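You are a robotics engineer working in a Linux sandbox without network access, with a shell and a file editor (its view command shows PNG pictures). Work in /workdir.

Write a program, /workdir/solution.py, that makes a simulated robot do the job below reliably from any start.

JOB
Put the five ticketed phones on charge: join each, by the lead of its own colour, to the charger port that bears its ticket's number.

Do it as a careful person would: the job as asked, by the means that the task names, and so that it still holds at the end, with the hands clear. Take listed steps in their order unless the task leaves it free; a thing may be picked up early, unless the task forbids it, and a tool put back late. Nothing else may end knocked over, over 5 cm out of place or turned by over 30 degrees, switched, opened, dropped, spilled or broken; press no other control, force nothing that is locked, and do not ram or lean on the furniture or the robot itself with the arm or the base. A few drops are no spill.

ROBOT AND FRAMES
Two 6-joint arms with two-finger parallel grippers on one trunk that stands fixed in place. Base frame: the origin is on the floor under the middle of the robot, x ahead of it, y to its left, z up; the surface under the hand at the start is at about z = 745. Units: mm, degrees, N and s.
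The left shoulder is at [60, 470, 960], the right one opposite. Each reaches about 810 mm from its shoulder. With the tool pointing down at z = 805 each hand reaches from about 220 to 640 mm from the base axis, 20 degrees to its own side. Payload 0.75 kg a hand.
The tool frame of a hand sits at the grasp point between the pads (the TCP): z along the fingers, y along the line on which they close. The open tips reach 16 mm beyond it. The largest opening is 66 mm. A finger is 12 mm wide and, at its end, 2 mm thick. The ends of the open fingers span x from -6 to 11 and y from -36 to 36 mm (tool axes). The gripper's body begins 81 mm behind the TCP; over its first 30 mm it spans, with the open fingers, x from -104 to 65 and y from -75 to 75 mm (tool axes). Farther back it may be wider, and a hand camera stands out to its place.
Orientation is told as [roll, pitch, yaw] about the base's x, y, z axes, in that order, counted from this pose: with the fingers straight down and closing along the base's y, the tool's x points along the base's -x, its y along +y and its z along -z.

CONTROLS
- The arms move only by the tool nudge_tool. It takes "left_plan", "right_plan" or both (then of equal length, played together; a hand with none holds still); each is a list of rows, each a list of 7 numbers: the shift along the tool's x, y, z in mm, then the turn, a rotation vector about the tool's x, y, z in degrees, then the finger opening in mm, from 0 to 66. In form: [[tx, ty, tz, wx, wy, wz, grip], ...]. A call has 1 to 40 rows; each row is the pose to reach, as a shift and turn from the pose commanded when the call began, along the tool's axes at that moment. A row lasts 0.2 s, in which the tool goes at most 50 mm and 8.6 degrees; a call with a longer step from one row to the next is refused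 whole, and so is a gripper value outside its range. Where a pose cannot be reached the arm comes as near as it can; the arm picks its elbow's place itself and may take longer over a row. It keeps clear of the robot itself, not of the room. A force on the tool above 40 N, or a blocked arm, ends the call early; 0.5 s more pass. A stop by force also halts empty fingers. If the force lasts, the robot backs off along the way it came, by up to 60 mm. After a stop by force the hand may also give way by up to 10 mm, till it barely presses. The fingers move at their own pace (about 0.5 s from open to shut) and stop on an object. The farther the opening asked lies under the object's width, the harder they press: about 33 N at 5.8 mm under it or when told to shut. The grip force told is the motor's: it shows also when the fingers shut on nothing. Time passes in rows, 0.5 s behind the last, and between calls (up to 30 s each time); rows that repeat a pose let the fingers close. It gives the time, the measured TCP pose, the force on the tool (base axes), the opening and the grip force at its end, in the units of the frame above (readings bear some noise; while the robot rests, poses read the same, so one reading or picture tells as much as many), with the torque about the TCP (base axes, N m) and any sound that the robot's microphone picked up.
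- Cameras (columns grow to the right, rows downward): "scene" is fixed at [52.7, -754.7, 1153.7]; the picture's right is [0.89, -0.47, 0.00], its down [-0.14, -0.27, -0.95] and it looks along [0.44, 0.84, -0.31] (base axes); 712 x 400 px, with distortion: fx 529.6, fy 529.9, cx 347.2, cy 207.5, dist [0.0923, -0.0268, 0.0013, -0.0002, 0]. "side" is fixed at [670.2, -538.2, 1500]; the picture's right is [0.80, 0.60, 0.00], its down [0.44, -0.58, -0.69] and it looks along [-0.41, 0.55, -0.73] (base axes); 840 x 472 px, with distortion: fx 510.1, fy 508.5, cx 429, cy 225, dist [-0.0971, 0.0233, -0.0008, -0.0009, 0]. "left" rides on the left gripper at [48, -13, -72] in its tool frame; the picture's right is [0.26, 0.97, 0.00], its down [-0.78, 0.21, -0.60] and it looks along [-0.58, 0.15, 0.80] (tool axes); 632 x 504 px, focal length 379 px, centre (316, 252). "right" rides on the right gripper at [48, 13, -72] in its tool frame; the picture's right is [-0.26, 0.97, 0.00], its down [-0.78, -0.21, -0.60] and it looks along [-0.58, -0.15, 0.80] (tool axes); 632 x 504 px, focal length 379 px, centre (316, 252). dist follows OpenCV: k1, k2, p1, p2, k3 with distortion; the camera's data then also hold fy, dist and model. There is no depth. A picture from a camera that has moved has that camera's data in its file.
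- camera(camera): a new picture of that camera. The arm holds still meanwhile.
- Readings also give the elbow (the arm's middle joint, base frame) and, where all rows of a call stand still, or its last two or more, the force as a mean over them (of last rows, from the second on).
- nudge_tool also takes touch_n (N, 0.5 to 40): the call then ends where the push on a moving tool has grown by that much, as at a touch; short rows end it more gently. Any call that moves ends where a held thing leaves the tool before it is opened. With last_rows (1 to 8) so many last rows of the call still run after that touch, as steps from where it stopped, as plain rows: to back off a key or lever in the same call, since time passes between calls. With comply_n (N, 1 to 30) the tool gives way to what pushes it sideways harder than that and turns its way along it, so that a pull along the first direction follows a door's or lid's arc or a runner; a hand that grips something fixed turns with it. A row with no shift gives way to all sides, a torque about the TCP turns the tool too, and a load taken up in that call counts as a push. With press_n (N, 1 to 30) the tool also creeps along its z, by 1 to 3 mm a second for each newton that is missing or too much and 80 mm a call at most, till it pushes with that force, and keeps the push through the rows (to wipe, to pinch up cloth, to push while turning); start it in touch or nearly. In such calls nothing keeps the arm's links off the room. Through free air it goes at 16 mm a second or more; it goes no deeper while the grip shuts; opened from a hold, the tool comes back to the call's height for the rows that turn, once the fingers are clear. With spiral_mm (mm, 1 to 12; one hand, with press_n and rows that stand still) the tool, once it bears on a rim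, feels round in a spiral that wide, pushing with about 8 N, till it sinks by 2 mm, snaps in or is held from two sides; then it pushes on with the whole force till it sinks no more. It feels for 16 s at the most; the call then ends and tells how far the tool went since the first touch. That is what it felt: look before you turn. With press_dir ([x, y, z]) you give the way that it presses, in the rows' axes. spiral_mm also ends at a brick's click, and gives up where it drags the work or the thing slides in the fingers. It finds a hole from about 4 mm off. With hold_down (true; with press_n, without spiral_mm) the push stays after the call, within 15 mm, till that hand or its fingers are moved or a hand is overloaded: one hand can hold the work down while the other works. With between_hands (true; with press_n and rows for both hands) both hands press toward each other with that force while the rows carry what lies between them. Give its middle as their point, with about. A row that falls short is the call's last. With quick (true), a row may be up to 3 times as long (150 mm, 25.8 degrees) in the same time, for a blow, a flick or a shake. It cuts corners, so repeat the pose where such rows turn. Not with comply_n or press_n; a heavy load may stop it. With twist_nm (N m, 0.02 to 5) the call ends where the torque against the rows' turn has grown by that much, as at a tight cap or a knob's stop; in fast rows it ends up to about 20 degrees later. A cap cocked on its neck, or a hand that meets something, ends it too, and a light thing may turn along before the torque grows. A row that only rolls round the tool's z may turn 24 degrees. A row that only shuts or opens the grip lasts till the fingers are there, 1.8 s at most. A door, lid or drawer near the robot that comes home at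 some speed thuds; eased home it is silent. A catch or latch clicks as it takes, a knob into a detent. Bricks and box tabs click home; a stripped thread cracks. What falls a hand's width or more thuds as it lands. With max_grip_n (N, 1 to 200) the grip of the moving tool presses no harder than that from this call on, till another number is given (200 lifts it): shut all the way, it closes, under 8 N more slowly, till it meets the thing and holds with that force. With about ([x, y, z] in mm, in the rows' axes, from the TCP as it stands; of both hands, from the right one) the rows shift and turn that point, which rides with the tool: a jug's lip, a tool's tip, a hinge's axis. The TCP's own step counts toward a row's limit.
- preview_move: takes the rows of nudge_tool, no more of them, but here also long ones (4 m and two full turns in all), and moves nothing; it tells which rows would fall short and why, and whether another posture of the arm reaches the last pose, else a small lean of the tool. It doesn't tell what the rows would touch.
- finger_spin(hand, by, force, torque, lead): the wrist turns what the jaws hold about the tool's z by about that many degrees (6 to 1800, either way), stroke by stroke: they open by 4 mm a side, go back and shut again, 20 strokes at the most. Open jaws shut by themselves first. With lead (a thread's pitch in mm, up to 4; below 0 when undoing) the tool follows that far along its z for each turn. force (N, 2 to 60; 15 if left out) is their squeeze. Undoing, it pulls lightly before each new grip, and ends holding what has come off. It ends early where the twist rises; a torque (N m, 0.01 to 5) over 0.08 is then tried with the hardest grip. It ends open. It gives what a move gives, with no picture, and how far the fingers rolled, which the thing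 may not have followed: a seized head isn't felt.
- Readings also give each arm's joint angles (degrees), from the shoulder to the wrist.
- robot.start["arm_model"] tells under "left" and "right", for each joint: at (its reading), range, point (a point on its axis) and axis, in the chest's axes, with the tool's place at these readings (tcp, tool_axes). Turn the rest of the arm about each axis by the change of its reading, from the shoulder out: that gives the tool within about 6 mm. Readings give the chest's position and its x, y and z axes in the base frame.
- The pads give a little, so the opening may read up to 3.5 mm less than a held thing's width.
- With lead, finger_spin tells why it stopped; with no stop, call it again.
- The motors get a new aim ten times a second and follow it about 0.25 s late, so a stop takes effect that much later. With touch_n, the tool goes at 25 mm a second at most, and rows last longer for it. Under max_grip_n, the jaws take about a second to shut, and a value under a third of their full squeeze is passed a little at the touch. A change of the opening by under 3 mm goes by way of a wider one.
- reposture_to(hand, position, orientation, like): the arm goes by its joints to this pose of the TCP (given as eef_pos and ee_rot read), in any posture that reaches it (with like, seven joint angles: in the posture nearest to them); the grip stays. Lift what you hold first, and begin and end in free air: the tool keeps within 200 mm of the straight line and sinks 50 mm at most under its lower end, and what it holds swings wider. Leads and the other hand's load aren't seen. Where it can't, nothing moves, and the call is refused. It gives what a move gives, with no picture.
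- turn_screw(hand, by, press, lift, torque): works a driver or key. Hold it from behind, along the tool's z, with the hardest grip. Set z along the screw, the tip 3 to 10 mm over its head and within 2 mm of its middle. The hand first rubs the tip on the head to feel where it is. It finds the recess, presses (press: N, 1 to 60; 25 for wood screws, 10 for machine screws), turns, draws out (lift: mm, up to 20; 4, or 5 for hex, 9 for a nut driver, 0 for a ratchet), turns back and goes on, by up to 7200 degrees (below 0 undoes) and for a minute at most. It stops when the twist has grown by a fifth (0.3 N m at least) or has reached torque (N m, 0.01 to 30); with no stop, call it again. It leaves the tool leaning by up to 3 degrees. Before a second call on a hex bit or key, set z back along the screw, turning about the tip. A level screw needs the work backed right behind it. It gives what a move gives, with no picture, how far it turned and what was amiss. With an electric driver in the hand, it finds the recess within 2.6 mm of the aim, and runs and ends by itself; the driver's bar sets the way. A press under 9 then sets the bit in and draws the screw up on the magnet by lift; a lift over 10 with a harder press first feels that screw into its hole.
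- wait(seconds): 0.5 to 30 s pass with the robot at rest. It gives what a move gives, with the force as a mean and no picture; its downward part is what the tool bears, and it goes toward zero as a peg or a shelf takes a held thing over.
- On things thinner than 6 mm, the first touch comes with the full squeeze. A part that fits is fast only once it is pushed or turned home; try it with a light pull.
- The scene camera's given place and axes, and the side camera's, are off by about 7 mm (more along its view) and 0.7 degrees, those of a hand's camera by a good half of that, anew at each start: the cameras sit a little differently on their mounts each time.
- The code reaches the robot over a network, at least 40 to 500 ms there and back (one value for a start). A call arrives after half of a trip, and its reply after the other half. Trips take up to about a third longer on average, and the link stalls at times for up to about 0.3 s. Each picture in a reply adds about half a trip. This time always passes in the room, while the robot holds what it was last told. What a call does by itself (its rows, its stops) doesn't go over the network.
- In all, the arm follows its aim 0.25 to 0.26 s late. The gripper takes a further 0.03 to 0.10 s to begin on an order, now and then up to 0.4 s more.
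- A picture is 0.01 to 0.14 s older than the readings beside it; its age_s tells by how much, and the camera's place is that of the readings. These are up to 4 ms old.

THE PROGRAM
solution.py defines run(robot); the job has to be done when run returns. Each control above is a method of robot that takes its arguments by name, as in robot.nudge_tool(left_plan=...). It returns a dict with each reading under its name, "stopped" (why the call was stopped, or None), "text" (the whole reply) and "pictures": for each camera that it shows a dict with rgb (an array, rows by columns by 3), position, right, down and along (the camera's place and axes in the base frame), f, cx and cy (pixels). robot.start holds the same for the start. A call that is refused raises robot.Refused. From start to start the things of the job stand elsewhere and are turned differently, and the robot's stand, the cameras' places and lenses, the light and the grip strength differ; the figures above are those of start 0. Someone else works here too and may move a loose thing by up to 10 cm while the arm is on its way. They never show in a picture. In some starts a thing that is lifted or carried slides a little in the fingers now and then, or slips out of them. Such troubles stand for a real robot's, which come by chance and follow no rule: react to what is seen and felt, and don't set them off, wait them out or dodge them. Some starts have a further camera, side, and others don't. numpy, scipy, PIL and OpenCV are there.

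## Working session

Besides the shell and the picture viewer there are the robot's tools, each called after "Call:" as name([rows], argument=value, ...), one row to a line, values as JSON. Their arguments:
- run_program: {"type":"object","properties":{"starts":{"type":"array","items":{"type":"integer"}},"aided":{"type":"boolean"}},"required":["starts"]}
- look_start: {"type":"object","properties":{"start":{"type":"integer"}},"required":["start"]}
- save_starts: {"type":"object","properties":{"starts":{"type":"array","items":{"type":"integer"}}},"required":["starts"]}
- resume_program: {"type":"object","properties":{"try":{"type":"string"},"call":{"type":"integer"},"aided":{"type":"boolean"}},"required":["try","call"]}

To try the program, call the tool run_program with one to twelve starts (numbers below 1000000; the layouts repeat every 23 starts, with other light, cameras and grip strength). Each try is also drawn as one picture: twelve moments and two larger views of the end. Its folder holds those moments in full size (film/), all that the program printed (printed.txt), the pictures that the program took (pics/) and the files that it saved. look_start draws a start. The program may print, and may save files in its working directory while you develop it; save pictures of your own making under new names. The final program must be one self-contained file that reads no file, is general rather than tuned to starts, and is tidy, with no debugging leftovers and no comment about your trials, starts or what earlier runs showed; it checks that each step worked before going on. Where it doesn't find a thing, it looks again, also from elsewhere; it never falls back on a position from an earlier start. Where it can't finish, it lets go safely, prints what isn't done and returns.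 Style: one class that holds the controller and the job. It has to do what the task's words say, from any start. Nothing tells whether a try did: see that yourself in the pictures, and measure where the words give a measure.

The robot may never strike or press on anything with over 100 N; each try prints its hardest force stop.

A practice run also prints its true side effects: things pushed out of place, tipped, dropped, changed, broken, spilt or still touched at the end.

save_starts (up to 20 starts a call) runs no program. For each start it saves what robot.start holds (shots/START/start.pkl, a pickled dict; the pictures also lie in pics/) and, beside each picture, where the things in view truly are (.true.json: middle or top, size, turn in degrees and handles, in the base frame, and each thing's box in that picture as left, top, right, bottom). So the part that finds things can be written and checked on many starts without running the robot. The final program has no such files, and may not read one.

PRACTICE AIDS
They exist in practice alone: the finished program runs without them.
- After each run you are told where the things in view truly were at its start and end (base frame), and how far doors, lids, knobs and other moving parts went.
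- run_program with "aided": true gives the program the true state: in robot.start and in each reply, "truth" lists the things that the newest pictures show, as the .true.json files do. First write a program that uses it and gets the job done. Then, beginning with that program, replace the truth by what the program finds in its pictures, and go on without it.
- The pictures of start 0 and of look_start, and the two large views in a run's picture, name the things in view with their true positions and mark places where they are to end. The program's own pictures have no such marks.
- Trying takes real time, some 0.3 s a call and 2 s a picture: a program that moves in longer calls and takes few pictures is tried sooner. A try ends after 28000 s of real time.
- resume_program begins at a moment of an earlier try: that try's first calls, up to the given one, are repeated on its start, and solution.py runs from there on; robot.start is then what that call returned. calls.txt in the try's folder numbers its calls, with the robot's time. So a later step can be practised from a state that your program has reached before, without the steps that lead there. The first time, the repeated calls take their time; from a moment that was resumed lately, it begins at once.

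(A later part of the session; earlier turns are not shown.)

```bash
cd /workdir && sed -n 320,474p src/a_head.py
```

```text
    rim = edges.point + unit(edges.face) * size.rounding
    edges.shown = ~blocked(eye, rim, nose * (0, -0.55, -0.55), nose * (1, 0.55, 0.55))
    beyond = rim + unit(rim - eye) * 30
    edges.shown &= ~blocked(eye, beyond, (-length - 30, -SLEEVE, -SLEEVE), (-length, SLEEVE, SLEEVE))
    if in_hand is not None:
        for side in (-1, 1):
            inner, outer = side * (opening / 2 + 0.1), side * 30
            edges.shown &= ~blocked(carry(in_hand, eye), carry(in_hand, rim), (-6, inner, -60), (12, outer, 17))
    return edges


def half_span(size, directions):
    """Half the thickness of a plug's body in directions that lie across it."""
    return np.abs(directions[..., 1:]) @ (np.array(size.body[1:]) / 2 - size.rounding) + size.rounding


def plug_stencil(size, rays):
    """Points round a plug's middle, just inside and outside its outline as seen along each ray, and their weights.

    A row tells a point by its place along the plug, the end that it goes with, and its place across the plug, in
    half widths and in mm. The weight is above zero where the lead's colour should show.
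    """
    end = size.body[0] / 2
    along = np.linspace(2 - end, end - 2, 7)
    groups = (([(x, 0, side, -1.3 * side) for x in along for side in (-1, 1)], 0.2),
              ([(side * (end - 1.8), side, y, 0) for y in (-0.75, -0.25, 0.25, 0.75) for side in (-1, 1)], 0.12),
              ([(x, 0, 0, 0) for x in along], 0.1),
              ([(x, 0, side, 1.8 * side) for x in along for side in (-1, 1)], -0.2),
              ([(end + x, 1, 0, y) for x in (1.8, 4, 7) for y in (-3, -1, 1, 3)], -0.18),
              ([(-end - x, -1, 0, side * 5.5) for x in (2, 5) for side in (-1, 1)], -0.08),
              ([(-end - x, -1, 0, 0) for x in (2, 4, 7, 10)], 0.12))
    x, ends, sides, y, weights = np.array([(*row, weight / len(group)) for group, weight in groups for row in group]).T
    across = unit(np.cross(rays, (1, 0, 0)))
    slant = np.minimum(np.abs(rays[:, 0]) / np.hypot(rays[:, 1], rays[:, 2]), 1.5)
    overhang = (half_span(size, np.cross(across, (1, 0, 0))) - 0.5) * slant
    points = (y + np.outer(half_span(size, across), sides))[..., None] * across[:, None]
    points[..., 0] = x + np.outer(overhang, ends)
    return points, weights


def layer(view, height, cell=1):
    """What a picture shows of the loose leads, drawn as a map at some height."""
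    to_table = np.array([[0, cell, MAP_CORNER[0]], [cell, 0, MAP_CORNER[1]], [0, 0, height], [0, 0, 1]])
    to_pixels = np.array([[view.focal, 0, view.centre[0], 0], [0, view.focal, view.centre[1], 0], [0, 0, 1, 0]])
    return cv2.warpPerspective(view.loose, to_pixels @ inverse(view.camera) @ to_table,
                               (MAP_SHAPE[1] // cell, MAP_SHAPE[0] // cell),
                               flags=cv2.INTER_NEAREST | cv2.WARP_INVERSE_MAP, borderValue=UNSEEN)


def cells(points):
    """Points on the table as pixels of its map."""
    return (np.asarray(points)[..., :2] - MAP_CORNER)[..., ::-1]


def middle_of(plug_pose):
    return carry(plug_pose, (-12, 0, 0))


def apart(plug_pose, other):
    return np.hypot(*(middle_of(plug_pose) - middle_of(other))[:2])


def same_place(plug_pose, other):
    return apart(plug_pose, other) < 8 and plug_pose[:3, 0] @ other[:3, 0] > 0.95


def resting_height(size, turns):
    """The height of a plug's middle when it lies on the table, turned in these ways."""
    return half_span(size, turns[..., 2, :]) + 10 * np.abs(turns[..., 2, 0])


def footing(plug):
    """A level frame in which to grip a loose plug, and the plug's width and height in it."""
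    pose = frame((0, 0, heading(plug.pose)), middle_of(plug.pose)) @ frame(shift=(12, 0, 0))
    width, height = 2 * half_span(plug.size, pose[:3, 1:3].T @ plug.pose[:3, :3])
    pose[2, 3] = max(height / 2, pose[2, 3] - 2)
    return pose, width, height


def cant_of(grip):
    """How far (degrees) a tool pose, given in a plug's frame, is canted about the plug's axis."""
    return (np.arctan2(grip[2, 1], grip[1, 1]) / DEG + 90) % 180 - 90


def roll_of(grip):
    """From which side (radians about the plug's axis, from above) a tool pose, given in a plug's frame, comes."""
    return np.arctan2(grip[1, 2], -grip[2, 2])


def covered_by(grip):
    """From where to where along a plug the ends of the fingers cover it."""
    along = carry(grip, np.linspace(FINGERTIP, FINGER_HULL[4:], 5)[:2].reshape(-1, 3))[:, 0]
    return along.min(), along.max()


def second_grip(plug, at_front):
    """How a second hand can take a held plug, clear of the first; or None.

    It takes the front across the plug's thickness, or the rear across its width, as is needed to plug it in.
    """
    (_, width, height), (rear, front) = plug.size.body, covered_by(inverse(plug.in_hand))
    grip = frame((90 * DEG, 0, 0)) @ grip_on(width, FRONT_LEAN, 1) if at_front else grip_on(height + 1, REAR_LEAN, 18)
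    gap = covered_by(grip)[0] - front if at_front else rear - covered_by(grip)[1]
    return shifted(grip, (np.clip(5 - gap, -2.5, 2.5) * (1 if at_front else -1), 0, 0)) if gap > -1 else None


def fit_to_plug_in(plug):
    """Whether a held plug sits in the fingers so that the hand can take it into its hole."""
    grip = inverse(plug.in_hand)
    return 0.15 < grip[0, 2] < 0.8 and abs(cant_of(grip)) < plug.size.cant and carry(grip, FINGERTIP)[:, 0].max() < -2


def laying_poses(plug, opening):
    """Tool poses, in the frame of a spot on the table, in which a held plug is laid down; the flattest come first."""
    cant = cant_of(inverse(plug.in_hand))
    upright = frame((-cant * DEG, 0, 0)) @ inverse(plug.in_hand)
    lean = np.arctan2(upright[0, 2], -upright[2, 2]) / DEG
    upright = frame((0, (lean - np.clip(lean, -30, 40)) * DEG, 0)) @ upright
    cants = [np.clip(cant, -most, most) for most in (40, 20, 0)]
    if abs(cant) > 75:
        cants.insert(plug.turns % 2, -cants[0])
    for cant in cants:
        grip = frame((cant * DEG, 0, 0)) @ upright
        body = carry(grip @ plug.in_hand, corners((-plug.size.body[0], 0), *plug.size.body[1:]))
        yield shifted(grip, (0, 0, -min(body[:, 2].min() - 0.5, carry(grip, finger_points(opening))[:, 2].min() - 1.5)))


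def nose_tip(plug):
    """The tip of a held plug's nose, in the tool's frame."""
    return carry(plug.in_hand, (plug.size.nose[0], 0, 0))


def seat_of(plug, gap=None):
    """A plug's pose in its hole, or with the tip of its nose that far before it."""
    return frame(shift=(0 if gap is None else -gap - plug.size.nose[0], plug.hole, HOLE_HEIGHT))


def grip_on(height, lean, behind, reverse=False):
    """The tool's pose in the frame of a lying thing of that height, with the pads that far behind its origin."""
    pose = hand_pose((0, 0, 0), pitch=lean, yaw=180 * reverse)
    pose[2, 3] = min(2.0, height - 4) - height / 2 - carry(pose, FINGERTIP)[:, 2].min()
    pad = carry(pose, (4, 0, 0))
    pose[0, 3] = -behind - pad[0] - pose[0, 2] * (1.5 - pad[2]) / pose[2, 2]
    return pose


def canted(grip, cant, width):
    """A grip on a lying thing of that width, leant sideways (degrees), with its lower finger kept off the table."""
    return frame((cant * DEG, 0, 0), (0, 0, abs(np.sin(cant * DEG)) * max(width / 2 - 4, 0))) @ grip


def finger_points(opening):
    """Points along the edges of both fingers, in the tool's frame."""
    edges = np.linspace(FINGER_HULL[:4], FINGER_HULL[[4, 5, 4, 5]], 8).reshape(-1, 3) + (0, opening / 2, 0)
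    return np.r_[edges, edges * (1, -1, 1)]
```

```bash
cd /workdir && cat src/d_things.py
```

```text
    # ------------------------------------------------------------------ tickets and plugs

    @staticmethod
    def patch(view, middle, half, shape):
        """The pixels of a level rectangle, or None if the picture does not show all of it."""
        x, y = np.meshgrid(*(np.linspace(h, -h, count) for h, count in zip(half, shape)), indexing="ij")
        pixels = project(view, view.camera, np.dstack([x, y, 0 * x]) + middle)
        hidden = sample(view.covered, pixels, 1).any()
        return None if hidden or blocked(view.camera[:3, 3], np.array([middle], float), *CHARGER)[0] else pixels

    @staticmethod
    def new_plug(lead, kind, hole):
        """A plug that has not been seen yet; the search for it begins before its hole."""
        return SimpleNamespace(name=f"the {kind} plug for bay {lead.number + 1}", lead=lead, kind=kind, hole=hole,
                               size=PLUGS[kind], pose=frame(shift=(-100, hole, 0)), seated=False, seen=False,
                               turns=0, setbacks=0, ways=[], mistakes=[], spots=[])

    def read_tickets(self, views):
        """Pairs each phone with the port whose label looks like its ticket's number; False if one is not seen well."""
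        def clearest(middle, half, shape):
            seen = [(view, self.patch(view, middle, half, shape)) for view in views if view.rack_points]
            seen = [(view, pixels) for view, pixels in seen if pixels is not None]
            return max(seen, key=lambda pair: np.prod(np.ptp(pair[1], axis=(0, 1))), default=None)

        tickets = [clearest((35.5, y, 47), (16, 12), (33, 25)) for y in BAYS]
        labels = [clearest((17.7, y, 70), (16.6, 13.1), (39, 31)) for y in PORTS]
        cases = [clearest((9, y, 47), (4, 15), (5, 15)) for y in BAYS]
        if any(seen is None for seen in tickets + labels + cases):
            return False
        tickets, labels = ([sample(view.channels[HIGH], pixels) for view, pixels in seen] for seen in (tickets, labels))
        likeness = np.array([[cv2.matchTemplate(label, ticket, cv2.TM_CCOEFF_NORMED).max() for label in labels]
                             for ticket in tickets])
        bays, ports = linear_sum_assignment(-likeness)
        if likeness[bays, ports].min() < 0.7:
            return False
        for number, (port, (view, pixels)) in enumerate(zip(ports, cases)):
            hues, chroma, high = (sample(image, np.round(pixels))
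                                  for image in (view.hue * DEG, view.channels[CHROMA], view.channels[HIGH]))
            lead = SimpleNamespace(number=number, hue=np.arctan2(np.median(np.sin(hues)), np.median(np.cos(hues))),
                                   strength=np.median(chroma / (high + DIMNESS)))
            large, small = self.new_plug(lead, "large", PORTS[port]), self.new_plug(lead, "small", BAYS[number])
            large.partner, small.partner, lead.plugs = small, large, (large, small)
            self.leads.append(lead)
            self.plugs += [large, small]
        return True

    @staticmethod
    def tint(view, lead, strictness=2):
        """How strongly each pixel shows a lead's colour; without strictness, blurred edges stay where they are."""
        away = view.hue * np.float32(DEG) - np.float32(lead.hue)
        likeness = np.cos(away) - strictness * np.abs(np.sin(away))
        return 3 * view.channels[CHROMA] * (np.maximum(likeness, 0) if strictness else likeness)

    def chart(self, view):
        """Sorts a picture's pixels by the leads' colours, and draws what it shows of the table into the map."""
        view.labels = np.full(view.hue.shape, FREE, np.uint8)
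        for lead in self.leads:
            view.labels[self.tint(view, lead) > 1.2 * lead.strength * (view.channels[HIGH] + DIMNESS)] = lead.number
        free, round_it = view.labels == FREE, np.ones((7, 7))
        view.labels[free & (cv2.erode(view.labels, round_it) < cv2.dilate(view.labels * ~free, round_it))] = SEAM
        rays = unit(np.dstack([np.indices(view.size).T - view.centre, np.full(view.hue.shape, view.focal)]))
        too_far = -rays @ view.camera[2, :3] < max(0.42, view.camera[2, 3] / 450)
        view.loose = np.where(too_far | (view.covered > 0), np.uint8(UNSEEN), view.labels)
        for number, bay in enumerate(BAYS):
            phone = corners((-2, PHONE[0]), *PHONE[1:]) + (0, bay, HOLE_HEIGHT)
            case = fill(np.full_like(view.labels, UNSEEN), view, view.camera, phone, number)
            view.loose[case == view.labels] = UNSEEN
        for plug in self.plugs:
            if plug.seated:
                fill(view.loose, view, view.camera, carry(seat_of(plug), corners((-28, 0), 20, 10)), UNSEEN)
        view.layers = [layer(view, height, 2) for height in LAYERS]
        view.table = layer(view, LAYERS[0])
        self.table = np.where(view.table == UNSEEN, self.table, view.table)
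        self.views.append(view)

    def lumps(self, lead):
        """Places where the recent pictures agree on a lump of a lead's colour, thicker than its cable."""
        scores, found = [], []
        for number, height in enumerate(LAYERS):
            total, least, count = 0, 1, 0
            for labels in (view.layers[number] for view in self.views):
                own, leads, unseen = (cv2.GaussianBlur(np.float32(part), (0, 0), 2.25)
                                      for part in (labels == lead.number, labels < FREE, labels == UNSEEN))
                bulk = own / (1 - 0.7 * (leads - own)) - 3 * np.maximum(cv2.blur(own, (31, 31)) - 0.25, 0)
                seen = unseen < 0.3
                total, least, count = total + bulk * seen, np.minimum(least, np.where(seen, bulk, 1)), count + seen
            scores.append((count > (number > 0)) * (total / np.maximum(count, 1) + least) / 2 - height / 1000)
        best = np.max(scores, 0)
        while len(found) < 8 and best.max() > 0.42:
            row, column = np.unravel_index(best.argmax(), best.shape)
            height = LAYERS[np.argmax([score[row, column] for score in scores])]
            found.append(np.r_[MAP_CORNER + (2 * row, 2 * column), height])
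            cv2.circle(best, (int(column), int(row)), 7, 0, -1)
        return found

    def spot_plug(self, plug):
        """Where the recent pictures most likely show a loose plug, or None."""
        loose, best = [end for end in plug.lead.plugs if not end.seated], None
        fits = [self.refit(end) for end in loose if end.seen]
        for place in [None, *self.lumps(plug.lead)]:
            if place is not None:
                fits += [self.fit_plug(end, *guess) for end in loose for guess in self.guesses(end, place)]
            fits = sorted(filter(None, fits), key=lambda fit: -fit.merit)
            distinct = (fit for fit in fits if fit is fits[0] or apart(fit.pose, fits[0].pose) > 12)
            best = next((fit for fit in distinct if fit.plug is plug), None)
            if best and best.quality > 0.85:
                break
        return best

    def refit(self, plug):
        return self.fit_plug(plug, angles_of(plug.pose), middle_of(plug.pose))

    def witnesses(self, place):
        """The recent pictures that show all round a place; the three closest, the closest first."""
        ring = place + grid((-14, 0, 14), (-14, 0, 14), (0,))[None]
        views = [view for view in self.views if (place - view.camera[:3, 3]) @ view.camera[:3, 2] > 20
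                 and np.sum(sample(view.loose, project(view, view.camera, ring), UNSEEN) == UNSEEN) < 4]
        return sorted(views, key=lambda view: np.linalg.norm(place - view.camera[:3, 3]))[:3]

    @staticmethod
    def match_stencil(views, plug, angles, places):
        """How well a plug's stencil matches the pictures at each of some angles, and at which of the places."""
        worth = np.array([[0.6] * FREE + [1, 0], [0.3] * FREE + [-1, 0]])
        worth[:, plug.lead.number] = -1, 1
        turns = Rotation.from_euler("xyz", angles, degrees=True).as_matrix()
        above = places[:, 2] - resting_height(plug.size, turns)[:, None]
        scores = np.minimum(above + 1, 0) / 20 - np.clip(above, 0, 25) / 400 - np.abs(angles) @ [[0.0005], [0.001], [0]]
        for view in views:
            points, weights = plug_stencil(plug.size, unit(places.mean(0) - view.camera[:3, 3]) @ turns)
            points = np.float32(points @ turns.transpose(0, 2, 1))[:, None] + np.float32(places[:, None])
            pixels = project(view, view.camera, points)
            labels = sample(view.loose, pixels.reshape(-1, len(weights), 2), UNSEEN)
            scores += (worth[np.int8(weights > 0), labels] @ np.abs(weights)).reshape(scores.shape) / len(views)
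        return scores.max(1), places[scores.argmax(1)]

    def guesses(self, plug, place):
        """Two ways, of different headings, in which a plug may lie near a place: its angles and its middle."""
        steps = np.arange(-10, 10.1, 2.5)
        angles = grid((0, 90), (0, -35, 35) if place[2] > 10 else (0,), range(0, 360, 15))
        scores, places = self.match_stencil(self.witnesses(place), plug, angles, place + grid(steps, steps, (0,)))
        first = scores.argmax()
        second = np.argmax(scores * (np.cos((angles[:, 2] - angles[first, 2]) * DEG) < 0.7))
        least = max(0.4, scores[first] - 0.2)
        return [(angles[index], places[index]) for index in (first, second) if scores[index] > least]

    def fit_plug(self, plug, angles, place):
        """Fits a loose plug: first its stencil to its colour in several pictures, then its outline to the closest."""
        views = self.witnesses(place)
        if not views:
            return None
        view, ray = views[0], place - views[0].camera[:3, 3]
        ways = np.array([(1, 0, 0), (0, 1, 0), ray / ray[2]])
        for scale in (1, 1, 1, 0.5, 0.25):
            steps = np.array([0, -scale, scale])
            turns = grid((0, 90), angles[1] + 14 * steps, angles[2] + 8 * steps)
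            shifts = grid(2 * steps, 2 * steps, 7 * steps) @ ways
            scores, places = self.match_stencil(views, plug, turns, place + shifts)
            angles, place = turns[scores.argmax()], places[scores.argmax()]
        if scores.max() < 0.45:
            return None
        guess = frame(Rotation.from_euler("xyz", angles, degrees=True).as_rotvec(), place)
        guess = shifted(guess, ways[2] * max(resting_height(plug.size, guess[:3, :3]) - place[2], -2))
        guess = guess @ frame(shift=(plug.size.body[0] / 2, 0, 0))
        view.channels[TINT] = self.tint(view, plug.lead)
        hidden = np.uint8((view.loose != FREE) & (view.loose != plug.lead.number))
        reaches = np.maximum(np.array([3, 2, 1.2, 0.8]) * view.focal / np.linalg.norm(ray), 2)
        fit = self.fit_edges(view, lambda change: inverse(nudged(guess, change)) @ view.camera,
                             lambda eye: plug_edges(eye, plug.size), np.zeros(6),
                             np.diag([3 * DEG, 5 * DEG, 5 * DEG, 3, 2, 2]) ** 2, np.zeros(6), reaches, hidden)
        pose = nudged(guess, fit.value) if fit.share > 0.45 else guess
        quality = 0.7 * scores.max() + 0.3 * fit.share
        merit = quality - 0.1 * sum(apart(pose, mistake) < 10 for mistake in plug.mistakes[-3:])
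        if plug.seen:
            merit += 0.15 * (same_place(pose, plug.pose) and quality > 0.6) - min(apart(pose, plug.pose), 150) / 2500
        close = sum(np.linalg.norm(place - each.camera[:3, 3]) < 2 * NEAR_LOOK for each in views)
        return SimpleNamespace(plug=plug, pose=pose, quality=quality, merit=merit, close_looks=close)

    def sight_held_plug(self, arm, view):
        """Finds how the plug sits between the fingers; False if it is not seen there."""
        plug, middle, opening = arm.held, frame(shift=(-12, 0, 0)), arm.width + PAD_GIVE
        last = cant_of(inverse(plug.in_hand))
        square = plug.in_hand @ middle @ frame((last * DEG, 0, 0))
        spread = np.diag([5 * DEG, 12 * DEG, 2 * DEG, 5, 0.4, 4]) ** 2

        def placed(change):
            return nudged(square, np.r_[0, change[1:]]) @ frame((-change[0], 0, 0)) @ inverse(middle)

        def fitted(cant, guess, reaches):
            return self.fit_edges(view, lambda change: inverse(placed(change)) @ self.mount(arm),
                                  lambda eye: plug_edges(eye, plug.size, placed(guess), opening),
                                  np.r_[cant * DEG, np.zeros(5)], spread, guess, reaches)

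        view.channels[TINT], fits = self.tint(view, plug.lead), []
        cants = [cant for cant in (last, *sorted(range(-75, 91, 15), key=abs))
                 if abs(np.abs([np.cos(cant * DEG), np.sin(cant * DEG)]) @ plug.size.body[1:] - opening) < 1.5]
        for cant, (pitch, along, up) in itertools.product(cants, HELD_GUESSES):
            fit = fitted(cant, np.array([cant * DEG, pitch * DEG, 0, along, 0, up]), (12, 8, 5, 3))
            fits.append((fit.share * fit.agreeing * (1 - abs(cant - last) / 400), cant, fit))
            if fit.share > (0.72 if abs(cant) < 8 else 0.85):
                break
        _, cant, best = max(fits, key=lambda entry: entry[0], default=(0, 0, None))
        if best is None or best.share < 0.5:
            return False
        view.channels[TINT] = self.tint(view, plug.lead, 0)
        plug.in_hand = placed(fitted(cant, best.value, (2, 2, 2)).value)
        return True

    def draped(self, arm, view, lead, points):
        """Whether a picture shows another lead at some points that ride with the tool."""
        labels = sample(view.labels, project(view, self.mount(arm), points[None]), UNSEEN)
        return np.mean((labels < SEAM) & (labels != lead.number)) > 0.06

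    @staticmethod
    def sight_phone(view, plug):
        """Where a picture shows the front of a small plug's phone, or None."""
        poses = [phone_pose(plug.hole, drawn, False) for drawn in np.arange(-3, 80, 0.5)]
        poses += [phone_pose(plug.hole + y, drawn, True) for drawn, y in grid(range(46, 155, 2), range(-12, 13, 3))]
        own, stencil = np.float32(view.labels == plug.lead.number), phone_stencil()
        own[view.covered > 0] = np.nan
        placed = (np.array([carry(pose, points) for pose in poses]) for points in stencil)
        inside, outside = (sample(own, project(view, view.camera, points), np.nan) for points in placed)
        scores = np.nan_to_num(inside - outside).mean(1)
        return poses[scores.argmax()] if scores.max() > 0.3 else None

    def sight_seat(self, view, plug):
        """How much more of a plug's colour than of bare ground a picture shows at its hole, and its gap or None."""
        hole = self.sight_phone(view, plug) if plug.kind == "small" else None
        hole = seat_of(plug) if hole is None else hole
        seats = [hole @ frame((0, 0, swing * DEG)) for swing in (0, -6, 6, -12, 12)]
        backs = np.array([carry(seat, grid((-21, -18, -15, -12), (-4, 0, 4), (4,))) for seat in seats])
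        shown = np.where(view.covered > 0, np.uint8(UNSEEN), view.labels)
        labels = sample(shown, project(view, view.camera, backs), UNSEEN)
        presence = np.mean(labels == plug.lead.number, 1) - np.mean(labels == FREE, 1)
        seat, view.channels[TINT] = seats[presence.argmax()], self.tint(view, plug.lead)
        fit = self.fit_edges(view, lambda change: inverse(nudged(seat, change)) @ view.camera,
                             lambda eye: plug_edges(eye, plug.size), np.zeros(6),
                             np.diag([3 * DEG, 4 * DEG, 5 * DEG, 4, 1, 0.5]) ** 2, np.zeros(6), (12, 8, 5, 3, 2),
                             np.uint8((shown != FREE) & (shown != plug.lead.number)))
        return presence.max(), -fit.value[3] if fit.share > 0.5 and fit.covariance[3, 3] < 1 else None
```

```bash
cd /workdir && sed -n 1,330p src/e_job.py
```

```text
    # ------------------------------------------------------------------ looking about

    def survey(self):
        """Finds the rack with both hands, reads the tickets and notes where the plugs lie."""
        views = []
        for arm in self.arms:
            self.sight_fingers(arm)
        for aside in ((0, 0, 0), (-40, 50, 40), (20, -30, -30)):
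            for arm in self.arms:
                seen = []
                for place, pitch in (((400, 130, 960), -25), ((380, 20, 930), -10), ((400, 260, 930), -15)):
                    self.travel(arm, self.from_base(arm, np.add(place, aside) * (1, arm.side, 1), pitch=pitch))
                    seen.append(self.look(arm))
                for y in (0, 150, 260) if arm.side > 0 else (-175, -290, -360):
                    goal = hand_pose(np.add((-160, y, 150), aside), pitch=-5)
                    if any(view.rack_points for view in seen) and self.ease(arm, goal, SCANT):
                        self.travel(arm, goal)
                        seen.append(self.look(arm))
                arm.located = arm.located or sum(view.rack_points > 0 for view in seen) >= 3
                views += [view for view in seen if view.rack_points]
            if all(arm.located for arm in self.arms) and self.read_tickets(views):
                break
        else:
            raise RuntimeError("the charger and the tickets could not be made out")
        for view in views:
            self.chart(view)
        for y in range(-300, 301, 150):
            self.look_down((-285, y), NEAR_LOOK, self.nearer_arms(y))
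        for plug in self.plugs:
            fit = self.spot_plug(plug)
            if fit and fit.merit > 0.6:
                plug.pose, plug.seen = fit.pose, True
        for plug in self.plugs:
            plug.side = 1 if plug.pose[1, 3] > plug.partner.pose[1, 3] else -1

    def nearer_arms(self, y):
        """Both arms; first the one on whose side a place lies."""
        return sorted(self.arms, key=lambda arm: -arm.side * (y + arm.state[RACK][1]))

    def look_down(self, place, height, arms, offset=(0, 0)):
        """Looks down on a place of the table with the first hand that gets there; gives the picture, or None."""
        for aside, arm in itertools.product((0, 45, 90), arms):
            x, y = min(place[0] + 24 - height / 3, -55) + offset[0], place[1] + (aside + offset[1]) * arm.side
            goal = hand_pose((x, y, height))
            if self.ease(arm, goal, SCANT) > 10:
                self.travel(arm, goal, grip=66)
                self.chart(self.look(arm))
                return self.views[-1]
        return None

    def find(self, plug):
        """Finds a plug from close above, from two sides if in doubt; looks all over the table if need be."""
        self.views, last = [], middle_of(plug.pose)[:2]
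        others = grid((-80, -240), np.arange(-440, 441, 160) + self.random.uniform(-40, 40))
        others = sorted(others, key=lambda place: np.hypot(*(place - last)))
        if plug.partner.seated:
            others = [place for place in others if abs(place[1] - plug.partner.hole) < 450]
        for place, height in [(last, NEAR_LOOK), (last, WIDE_LOOK), *((place, WIDE_LOOK) for place in others)]:
            offset = (0, 0)
            for _ in range(4):
                between = abs(place[1] + self.arms[0].state[RACK][1]) < 70
                self.look_down(place, height, self.nearer_arms(plug.hole if between else place[1]), offset)
                fit = self.spot_plug(plug)
                if not fit or fit.merit < 0.5:
                    break
                plain = fit.quality > 0.82 and middle_of(fit.pose)[2] < 6 and not plug.setbacks
                if fit.close_looks + plain >= 2 and fit.merit > 0.68:
                    plug.pose, plug.seen = fit.pose, True
                    return
                if fit.close_looks == 3:
                    break
                place, height, offset = middle_of(fit.pose), NEAR_LOOK, ((0, 0), (-45, 35), (10, -35))[fit.close_looks]
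        if not fit or fit.merit < 0.45 or not fit.close_looks:
            raise RuntimeError("it was not found")
        plug.pose, plug.seen = fit.pose, True

    # ------------------------------------------------------------------ planning

    def crossings(self):
        """For each lead and each other one, how often the recent pictures show it between two bits of the other."""
        counts = np.zeros((UNSEEN + 1, UNSEEN + 1))
        for view in self.views:
            thin = np.where(cv2.blur(np.float32(view.table < SEAM), (25, 25)) > 0.6, UNSEEN, view.table)
            for step in itertools.product(range(-8, 9, 2), range(0, 9, 2)):
                one, other = np.roll(thin, step, (0, 1)), np.roll(thin, np.negative(step), (0, 1))
                between = (one == other) & (one != thin)
                np.add.at(counts, (thin[between], one[between]), 1)
        return counts

    def working_order(self):
        """The plugs, lead by lead, so that none is pulled from under another lead, and few come to lie under one.

        What slack a lead has left trails toward where it came from. A lead twists where one end is carried past the
        other, and would roll a loose plug over; so that is left for its second end.
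        """
        def overlap(lead, plug):
            low, high = sorted(end.hole for end in lead.plugs)
            trail = 0.45 * (1 - (high - low) / SLACK_SPAN) * np.mean([end.pose[1, 3] - end.hole for end in lead.plugs])
            outside = max(low + min(trail, 0) - plug.pose[1, 3], plug.pose[1, 3] - high - max(trail, 0))
            return np.clip(1 - outside / 50, 0, 1) * (1 + (abs(trail) > 60))

        def hindrance(leads):
            return sum(sum(overlap(lead, plug) for lead in leads[:rank]) ** 2
                       * (0.5 + abs(plug.hole - plug.pose[1, 3]) / 200)
                       + 5 * sum(on_top[later.number, lead.number] for lead in leads[:rank])
                       for rank, later in enumerate(leads) for plug in later.plugs)

        def strain(plug):
            span = plug.side * (plug.hole - plug.partner.pose[1, 3])
            return max(30 - span, span / 100)

        crossings = self.crossings()
        on_top = crossings > 2 * crossings.T + 15
        leads = min(itertools.permutations(self.leads), key=hindrance)
        return [plug for lead in leads for plug in sorted(lead.plugs, key=strain)]

    def clutter(self, lead, place, width, opening):
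        """How much of the room that the open fingers need round a part of a lead is taken up by other things.

        A cable that hangs above the table counts for less; it is known by a second picture that sees past it.
        """
        x, y = np.meshgrid(np.arange(-8, 8.1), np.arange(-opening / 2 - 3, opening / 2 + 3.1))
        pixels = cells(carry(place, np.dstack([x, y, 0 * x])))
        labels = sample(self.table, pixels, UNSEEN)
        others = (labels < FREE) & ((labels != lead.number) | (np.abs(y) > width / 2 + 2.5))
        seen = np.array([sample(view.table, pixels, UNSEEN) for view in self.witnesses(place[:3, 3])] + [labels])
        hanging = np.any((seen == FREE) | ((seen == lead.number) & (np.abs(y) < width / 2)), 0)
        return np.mean(others * (1 - 0.7 * hanging)) + 0.1 * np.mean(labels == UNSEEN)

    def trace(self, plug):
        """Level poses along a lying plug and its cable: how far behind its front, and whether bare cable shows."""
        place, across, track = level(plug.pose) @ frame(shift=(10, 0, 0)), np.arange(-6, 6.1), []
        place[2, 3] = CABLE
        for behind in range(-5, 171, 5):
            place = nudged(place, (0, 0, 0, -5, 0, 0))
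            own = sample(self.table, cells(carry(place, [[(0, y, 0) for y in across]])), UNSEEN)[0] == plug.lead.number
            bare = behind > 30 and 3 <= own.sum() <= 9
            if bare:
                place = nudged(place, (0, 0, -across[own].mean() / 9, 0, across[own].mean(), 0))
            track.append(SimpleNamespace(pose=place, behind=behind, bare=bare))
        return track

    def covers(self, plug, track):
        """Where another lead passes over a track: how far along it, and how high.

        All pictures have to agree on the place, and in one of them the lead has to hide the track near it.
        """
        room = grid((-1.25, 1.25), (-1.5, 0, 1.5), np.arange(min(middle_of(plug.pose)[2], 40), 43, 3))
        spine, found, hidden = (room[:, 1] == 0) & (room[:, 2] == room[0, 2]), [], [np.inf]
        for step in track:
            points = carry(step.pose, room)[None]
            labels = np.reshape([sample(view.loose, project(view, view.camera, points), UNSEEN)
                                 for view in self.witnesses(step.pose[:3, 3])], (-1, len(room)))
            others = (labels < FREE) & (labels != plug.lead.number)
            taken = others.any(0) & np.all(others | (labels == UNSEEN), 0)
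            found.append(np.c_[step.behind - room[taken, 0], points[0, taken, 2]])
            if np.any(others & spine & (labels != SEAM)):
                hidden.append(step.behind)
        along, height = np.concatenate(found).T
        return np.array([along, height])[:, np.abs(along[:, None] - hidden).min(1) < 10 + height]

    def barriers(self, plug, step):
        """Where other leads cross the straight way back from a step of a plug's track."""
        return self.covers(plug, [SimpleNamespace(pose=step.pose @ frame(shift=(-way, 0, 0)), behind=step.behind + way)
                                  for way in range(0, 151, 5)])

    def plan_draw(self, plug, grip, covers):
        """Settles how far a plug is drawn back before it is lifted; gives the cost of the leads that stay in the way.

        It should come out from under all that lies before the fingers; these must not run into what lies behind them,
        nor pull on the lead's other end.
        """
        along, pose, way = covers[0], footing(plug)[0] @ grip.pose, -grip.place[:3, 0]
        behind, barred = (far - grip.behind + np.interp(height, (15, OVER_CABLES), (0, 55 * np.tan(grip.lean * DEG)))
                          for far, height in (covers, grip.barriers))
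        need, usual = along[behind < 0].max(initial=-20) + 20, 25 if grip.on_body else min(grip.behind + 15, 70)
        draw = min(max(need, usual), barred[barred >= 0].min(initial=150) - 10)
        tether = (pose - seat_of(plug.partner))[:2, 3]
        slack = max(SLACK_SPAN - grip.behind, np.hypot(*tether) + 25) if plug.partner.seated else np.inf
        while draw > 0 and not (pose[0, 3] + way[0] * draw > ROOM[0] - 40
                                and np.hypot(*(tether + way[:2] * draw)) <= slack
                                and self.has_room(shifted(pose, 1.3 * way * draw), grip.opening - 8)):
            draw -= 5
        draw, nearest = max(draw, 0), along[behind >= 0].min(initial=200) - max(grip.behind, 20)
        grip.draw = way * draw @ pose[:3, :3]
        return (7 * (need > draw + 5) + 7 * (grip.behind > LOOSE_END and draw < 40) + 3 * np.any(np.abs(behind) < 6)
                + max(draw - 25, 0) / 40 + np.interp(nearest, (18, 40), (15, 0)))

    def grips(self, plug):
        """Ways to take a loose plug by its body, or else by its cable; the best come first."""
        (lying, width, height), track, found = footing(plug), self.trace(plug), []
        squarely, barriers = width > height and abs(plug.pose[2, 0]) < 0.3, self.barriers(plug, track[1])
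        for behind, spare in itertools.product((12.5, 16, 9.5, 19, 6, 22, 1), (14, 8)):
            clutter = self.clutter(plug.lead, lying @ frame(shift=(-behind, 0, 0)), width, width + spare)
            headroom = 2 if clutter > 0.01 and not plug.setbacks % 2 else 7 + 4 * bool(plug.spots)
            for lean, cant, reverse, cost in (REAR_STANCES if behind > 5 else FRONT_STANCES) + UPRIGHT_STANCES:
                found.append(SimpleNamespace(
                    pose=canted(grip_on(height, lean, behind, reverse), cant, width), place=lying, behind=behind,
                    lean=lean, opening=width + spare, parting=height + headroom, on_body=True, barriers=barriers,
                    plugs_in=squarely and lean < 0 and 9 < behind < 20,
                    cost=cost + 40 * clutter + abs(behind - 13) / 8 * (behind > 5) + 0.3 * (spare < 10)))
        for step in (step for step in track if step.bare and step.behind <= 130 and lying[2, 3] < 12):
            clutter, barriers = self.clutter(plug.lead, step.pose, 2 * CABLE, 15), self.barriers(plug, step)
            for lean, cant, reverse, cost in CABLE_STANCES + UPRIGHT_STANCES:
                found.append(SimpleNamespace(
                    pose=inverse(lying) @ step.pose @ canted(grip_on(2 * CABLE, lean, 0, reverse), cant, 0),
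                    place=step.pose, behind=step.behind, lean=lean, opening=15, parting=8, on_body=False,
                    barriers=barriers, plugs_in=False,
                    cost=cost + 40 * clutter + step.behind / 40 + max(5 - 2 * plug.setbacks, 0)))
        found = [grip for grip in found if self.has_room(lying @ grip.pose, grip.opening)]
        covers = self.covers(plug, track)
        for grip in found:
            grip.cost += self.plan_draw(plug, grip, covers) + min(plug.setbacks, 5) * 0.7 * self.random.random()
            grip.cost += max(0, ROOM[0] - 20 - (lying @ grip.pose)[0, 3]) / 15 * (1 + plug.setbacks)
        return lying, sorted(found, key=lambda grip: grip.cost)

    def ease_at_hole(self, arm, plug, held_at):
        """With how much ease a hand that holds a plug so gets it home."""
        return self.ease(arm, seat_of(plug, -plug.size.nose[0] - 3) @ held_at, SCANT)

    def plan_leg(self, plug):
        """The hand and the grip with which to take a plug, and the way on from there; or None.

        It is plugged in directly, after it has gone from hand to hand once or there and back, or else laid down again.
        """
        (lying, grips), best = self.grips(plug), None
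        on_edge = not any(grip.plugs_in for grip in grips) and footing(plug)[1] < footing(plug)[2]
        for grip, (rank, arm) in itertools.product(grips, enumerate(self.nearer_arms(plug.hole))):
            rear, front = covered_by(grip.pose)
            ways = {"laid down": 4 + 2 * on_edge + rank * (1.5 + 2 * len(plug.spots))}
            if grip.on_body and (rear > -10 if rank else front < -11):
                ways["passed"] = (1.5 if rank else 3) + plug.ways.count("passed")
            if grip.plugs_in and self.spare_reach(arm, seat_of(plug) @ grip.pose) > 3 + 6 * rank * (1 + plug.setbacks):
                ways["direct"] = 0.2 * rank + plug.ways.count("direct")
            if best and grip.cost + min(ways.values()) >= best.cost:
                continue
            taking = self.ease(arm, lying @ grip.pose)
            if taking > 8:
                if "direct" in ways:
                    plugging = self.ease_at_hole(arm, plug, grip.pose)
                    ways["direct"] += max(0, 20 - plugging) / 8 if plugging > 8 else np.inf
                way = min(ways, key=ways.get)
                strain = max(0, 20 - taking) / 15 + max(0, 12 - self.spare_reach(arm, lying @ grip.pose)) / 6
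                cost = grip.cost + ways[way] + strain
                if best is None or cost < best.cost:
                    best = SimpleNamespace(arm=arm, grip=grip, way=way, cost=cost)
        return best

    def choose_leg(self, plug):
        """Plans how to take a plug; the worse the best grip is, the more looks are first taken along its cable."""
        leg = self.plan_leg(plug)
        for bearable, behind, height, offset in ((2, 65, NEAR_LOOK, (0, 0)), (5, 35, NEAR_LOOK, (25, -45)),
                                                 (12, 90, WIDE_LOOK, (-30, 40))):
            if leg is None or leg.grip.cost > bearable:
                arms = sorted(self.arms, key=lambda arm: arm.parked)
                self.look_down(carry(plug.pose, (-behind, 0, 0)), height, arms, offset)
                leg = self.plan_leg(plug)
        if leg is None:
            raise RuntimeError("no hand reaches it")
        return leg

    def plan_pass(self, giver, at_front):
        """The poses of both hands, the giver's first, in which the other takes the held plug in the air; or None."""
        plug, best, most = giver.held, None, 12
        given, taken = inverse(plug.in_hand), second_grip(plug, at_front)
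        if taken is None:
            return None
        between = (giver.side * (roll_of(taken) - roll_of(given)) - 70 * DEG) % np.pi + 70 * DEG
        given = frame((-giver.side * between - roll_of(given), 0, 0)) @ given
        taken = frame((-roll_of(taken), 0, 0)) @ taken
        x, y, z = np.subtract(MEETING, giver.state[RACK][:3])
        y = np.clip(y, plug.partner.hole - 200, plug.partner.hole + 200) if plug.partner.seated else y
        for yaw, roll in itertools.product((0, 20, -20), range(20, 100, 15)):
            pose = frame((0, 0, yaw * DEG * giver.side), (x, y, z)) @ frame((roll * DEG * giver.side, 0, 0))
            ease = self.ease(giver, pose @ given) if between - roll * DEG < 105 * DEG else 0
            if ease > most:
                ease = min(ease, self.ease(self.other(giver), pose @ taken))
            if ease > most:
                best, most = (pose @ given, pose @ taken), ease
            if most > 25:
                break
        return best

    def clearances(self, plug, spots):
        """How far a plug would lie from the other leads at each of some spots."""
        clear = np.uint8((self.table == FREE) | (self.table == plug.lead.number))
        for other in self.plugs:
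            if other is not plug:
                pose, tail = seat_of(other) if other.seated else other.pose, 90 if other is plug.partner else 45
                ends = np.int32(cells(carry(pose, [(5, 0, 0), (-tail, 0, 0)])))
                cv2.line(clear, *ends, 0, 34 if other.seated else 16)
        outline = np.array([(along, side, 0, 1) for along, width in ((-36, 0), (-24, 6), (-12, 8), (0, 8), (6, 0))
                            for side in (-width, width)])
        distances = cv2.distanceTransform(clear, cv2.DIST_L2, 3)
        return sample(distances, cells((spots @ outline.T).transpose(0, 2, 1))).min(1)

    def free_spot(self, arm, plug, held_at, near=None):
        """A clear place where this hand can lay a plug down, best within reach of the hand that plugs it in; or None.

        The stiff lead swings a plug round when it is let go, the farther the more it was carried sideways, and
        rolls it over if it is laid close to the lead's other end or beyond it.
        """
        x, y, turn = grid(range(*ROOM, 10), range(-400, 401, 10), (0, -15, 15)).T
        now = heading(plug.pose) / DEG
        swung = np.clip(now + (y - plug.pose[1, 3]) / 3.5, min(now, -60), max(now, 60))
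        spots = level_poses(x, y, np.clip(swung, -60, 60) + turn)
        taker = self.nearer_arms(plug.hole)[0]
        spare = np.min([[self.spare_reach(taker, level_poses(x, y, swung + doubt) @ grip_on(8, lean, 12.5))
                         for lean in (-33, -18, 0)] for doubt in (-15, 15)], 0)
        costs = np.maximum(25 - spare.max(0), 0) / 2 + np.clip((20 - spare[:2].max(0)) / 5, 0, 6)
        if near is not None:
            costs = np.minimum(costs, 10) + np.maximum(np.abs(np.hypot(x - near[0], y - near[1]) - 45) - 15, 0) / 3
        anchor = (seat_of(plug.partner) if plug.partner.seated else plug.partner.pose)[:2, 3]
        costs += np.abs(turn) / 8 + np.abs(y - plug.pose[1, 3]) / 60 + np.abs(x + 110) / 60
        if plug.side * (plug.pose[1, 3] - anchor[1]) > 0:
            costs += np.clip((115 - plug.side * (y - anchor[1])) / 5, 0, 15)
        costs += np.maximum(150 - np.hypot(*(carry(plug.pose, (-150, 0, 0))[:2] - np.c_[x, y]).T), 0) / 12
        costs -= np.minimum(self.clearances(plug, spots), 20)
        costs += np.maximum(np.hypot(x - anchor[0], y - anchor[1]) - SLACK_SPAN, 0) / (2 if plug.partner.seated else 20)
        costs += sum(8 * np.exp(-np.hypot(x - spot[0], y - spot[1]) / 40) for spot in plug.spots)
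        for index in np.argsort(costs + 1000 * (self.spare_reach(arm, spots @ held_at) < 5))[:400]:
            if self.has_room(spots[index] @ held_at, 30) and self.ease(arm, spots[index] @ held_at) > 10:
                return spots[index]
        return None

    # ------------------------------------------------------------------ handling a plug

    def approach(self, arm, plug, grip):
        """Brings the open fingers above a loose plug and looks whether it is still there; gives the pose to grip at."""
```

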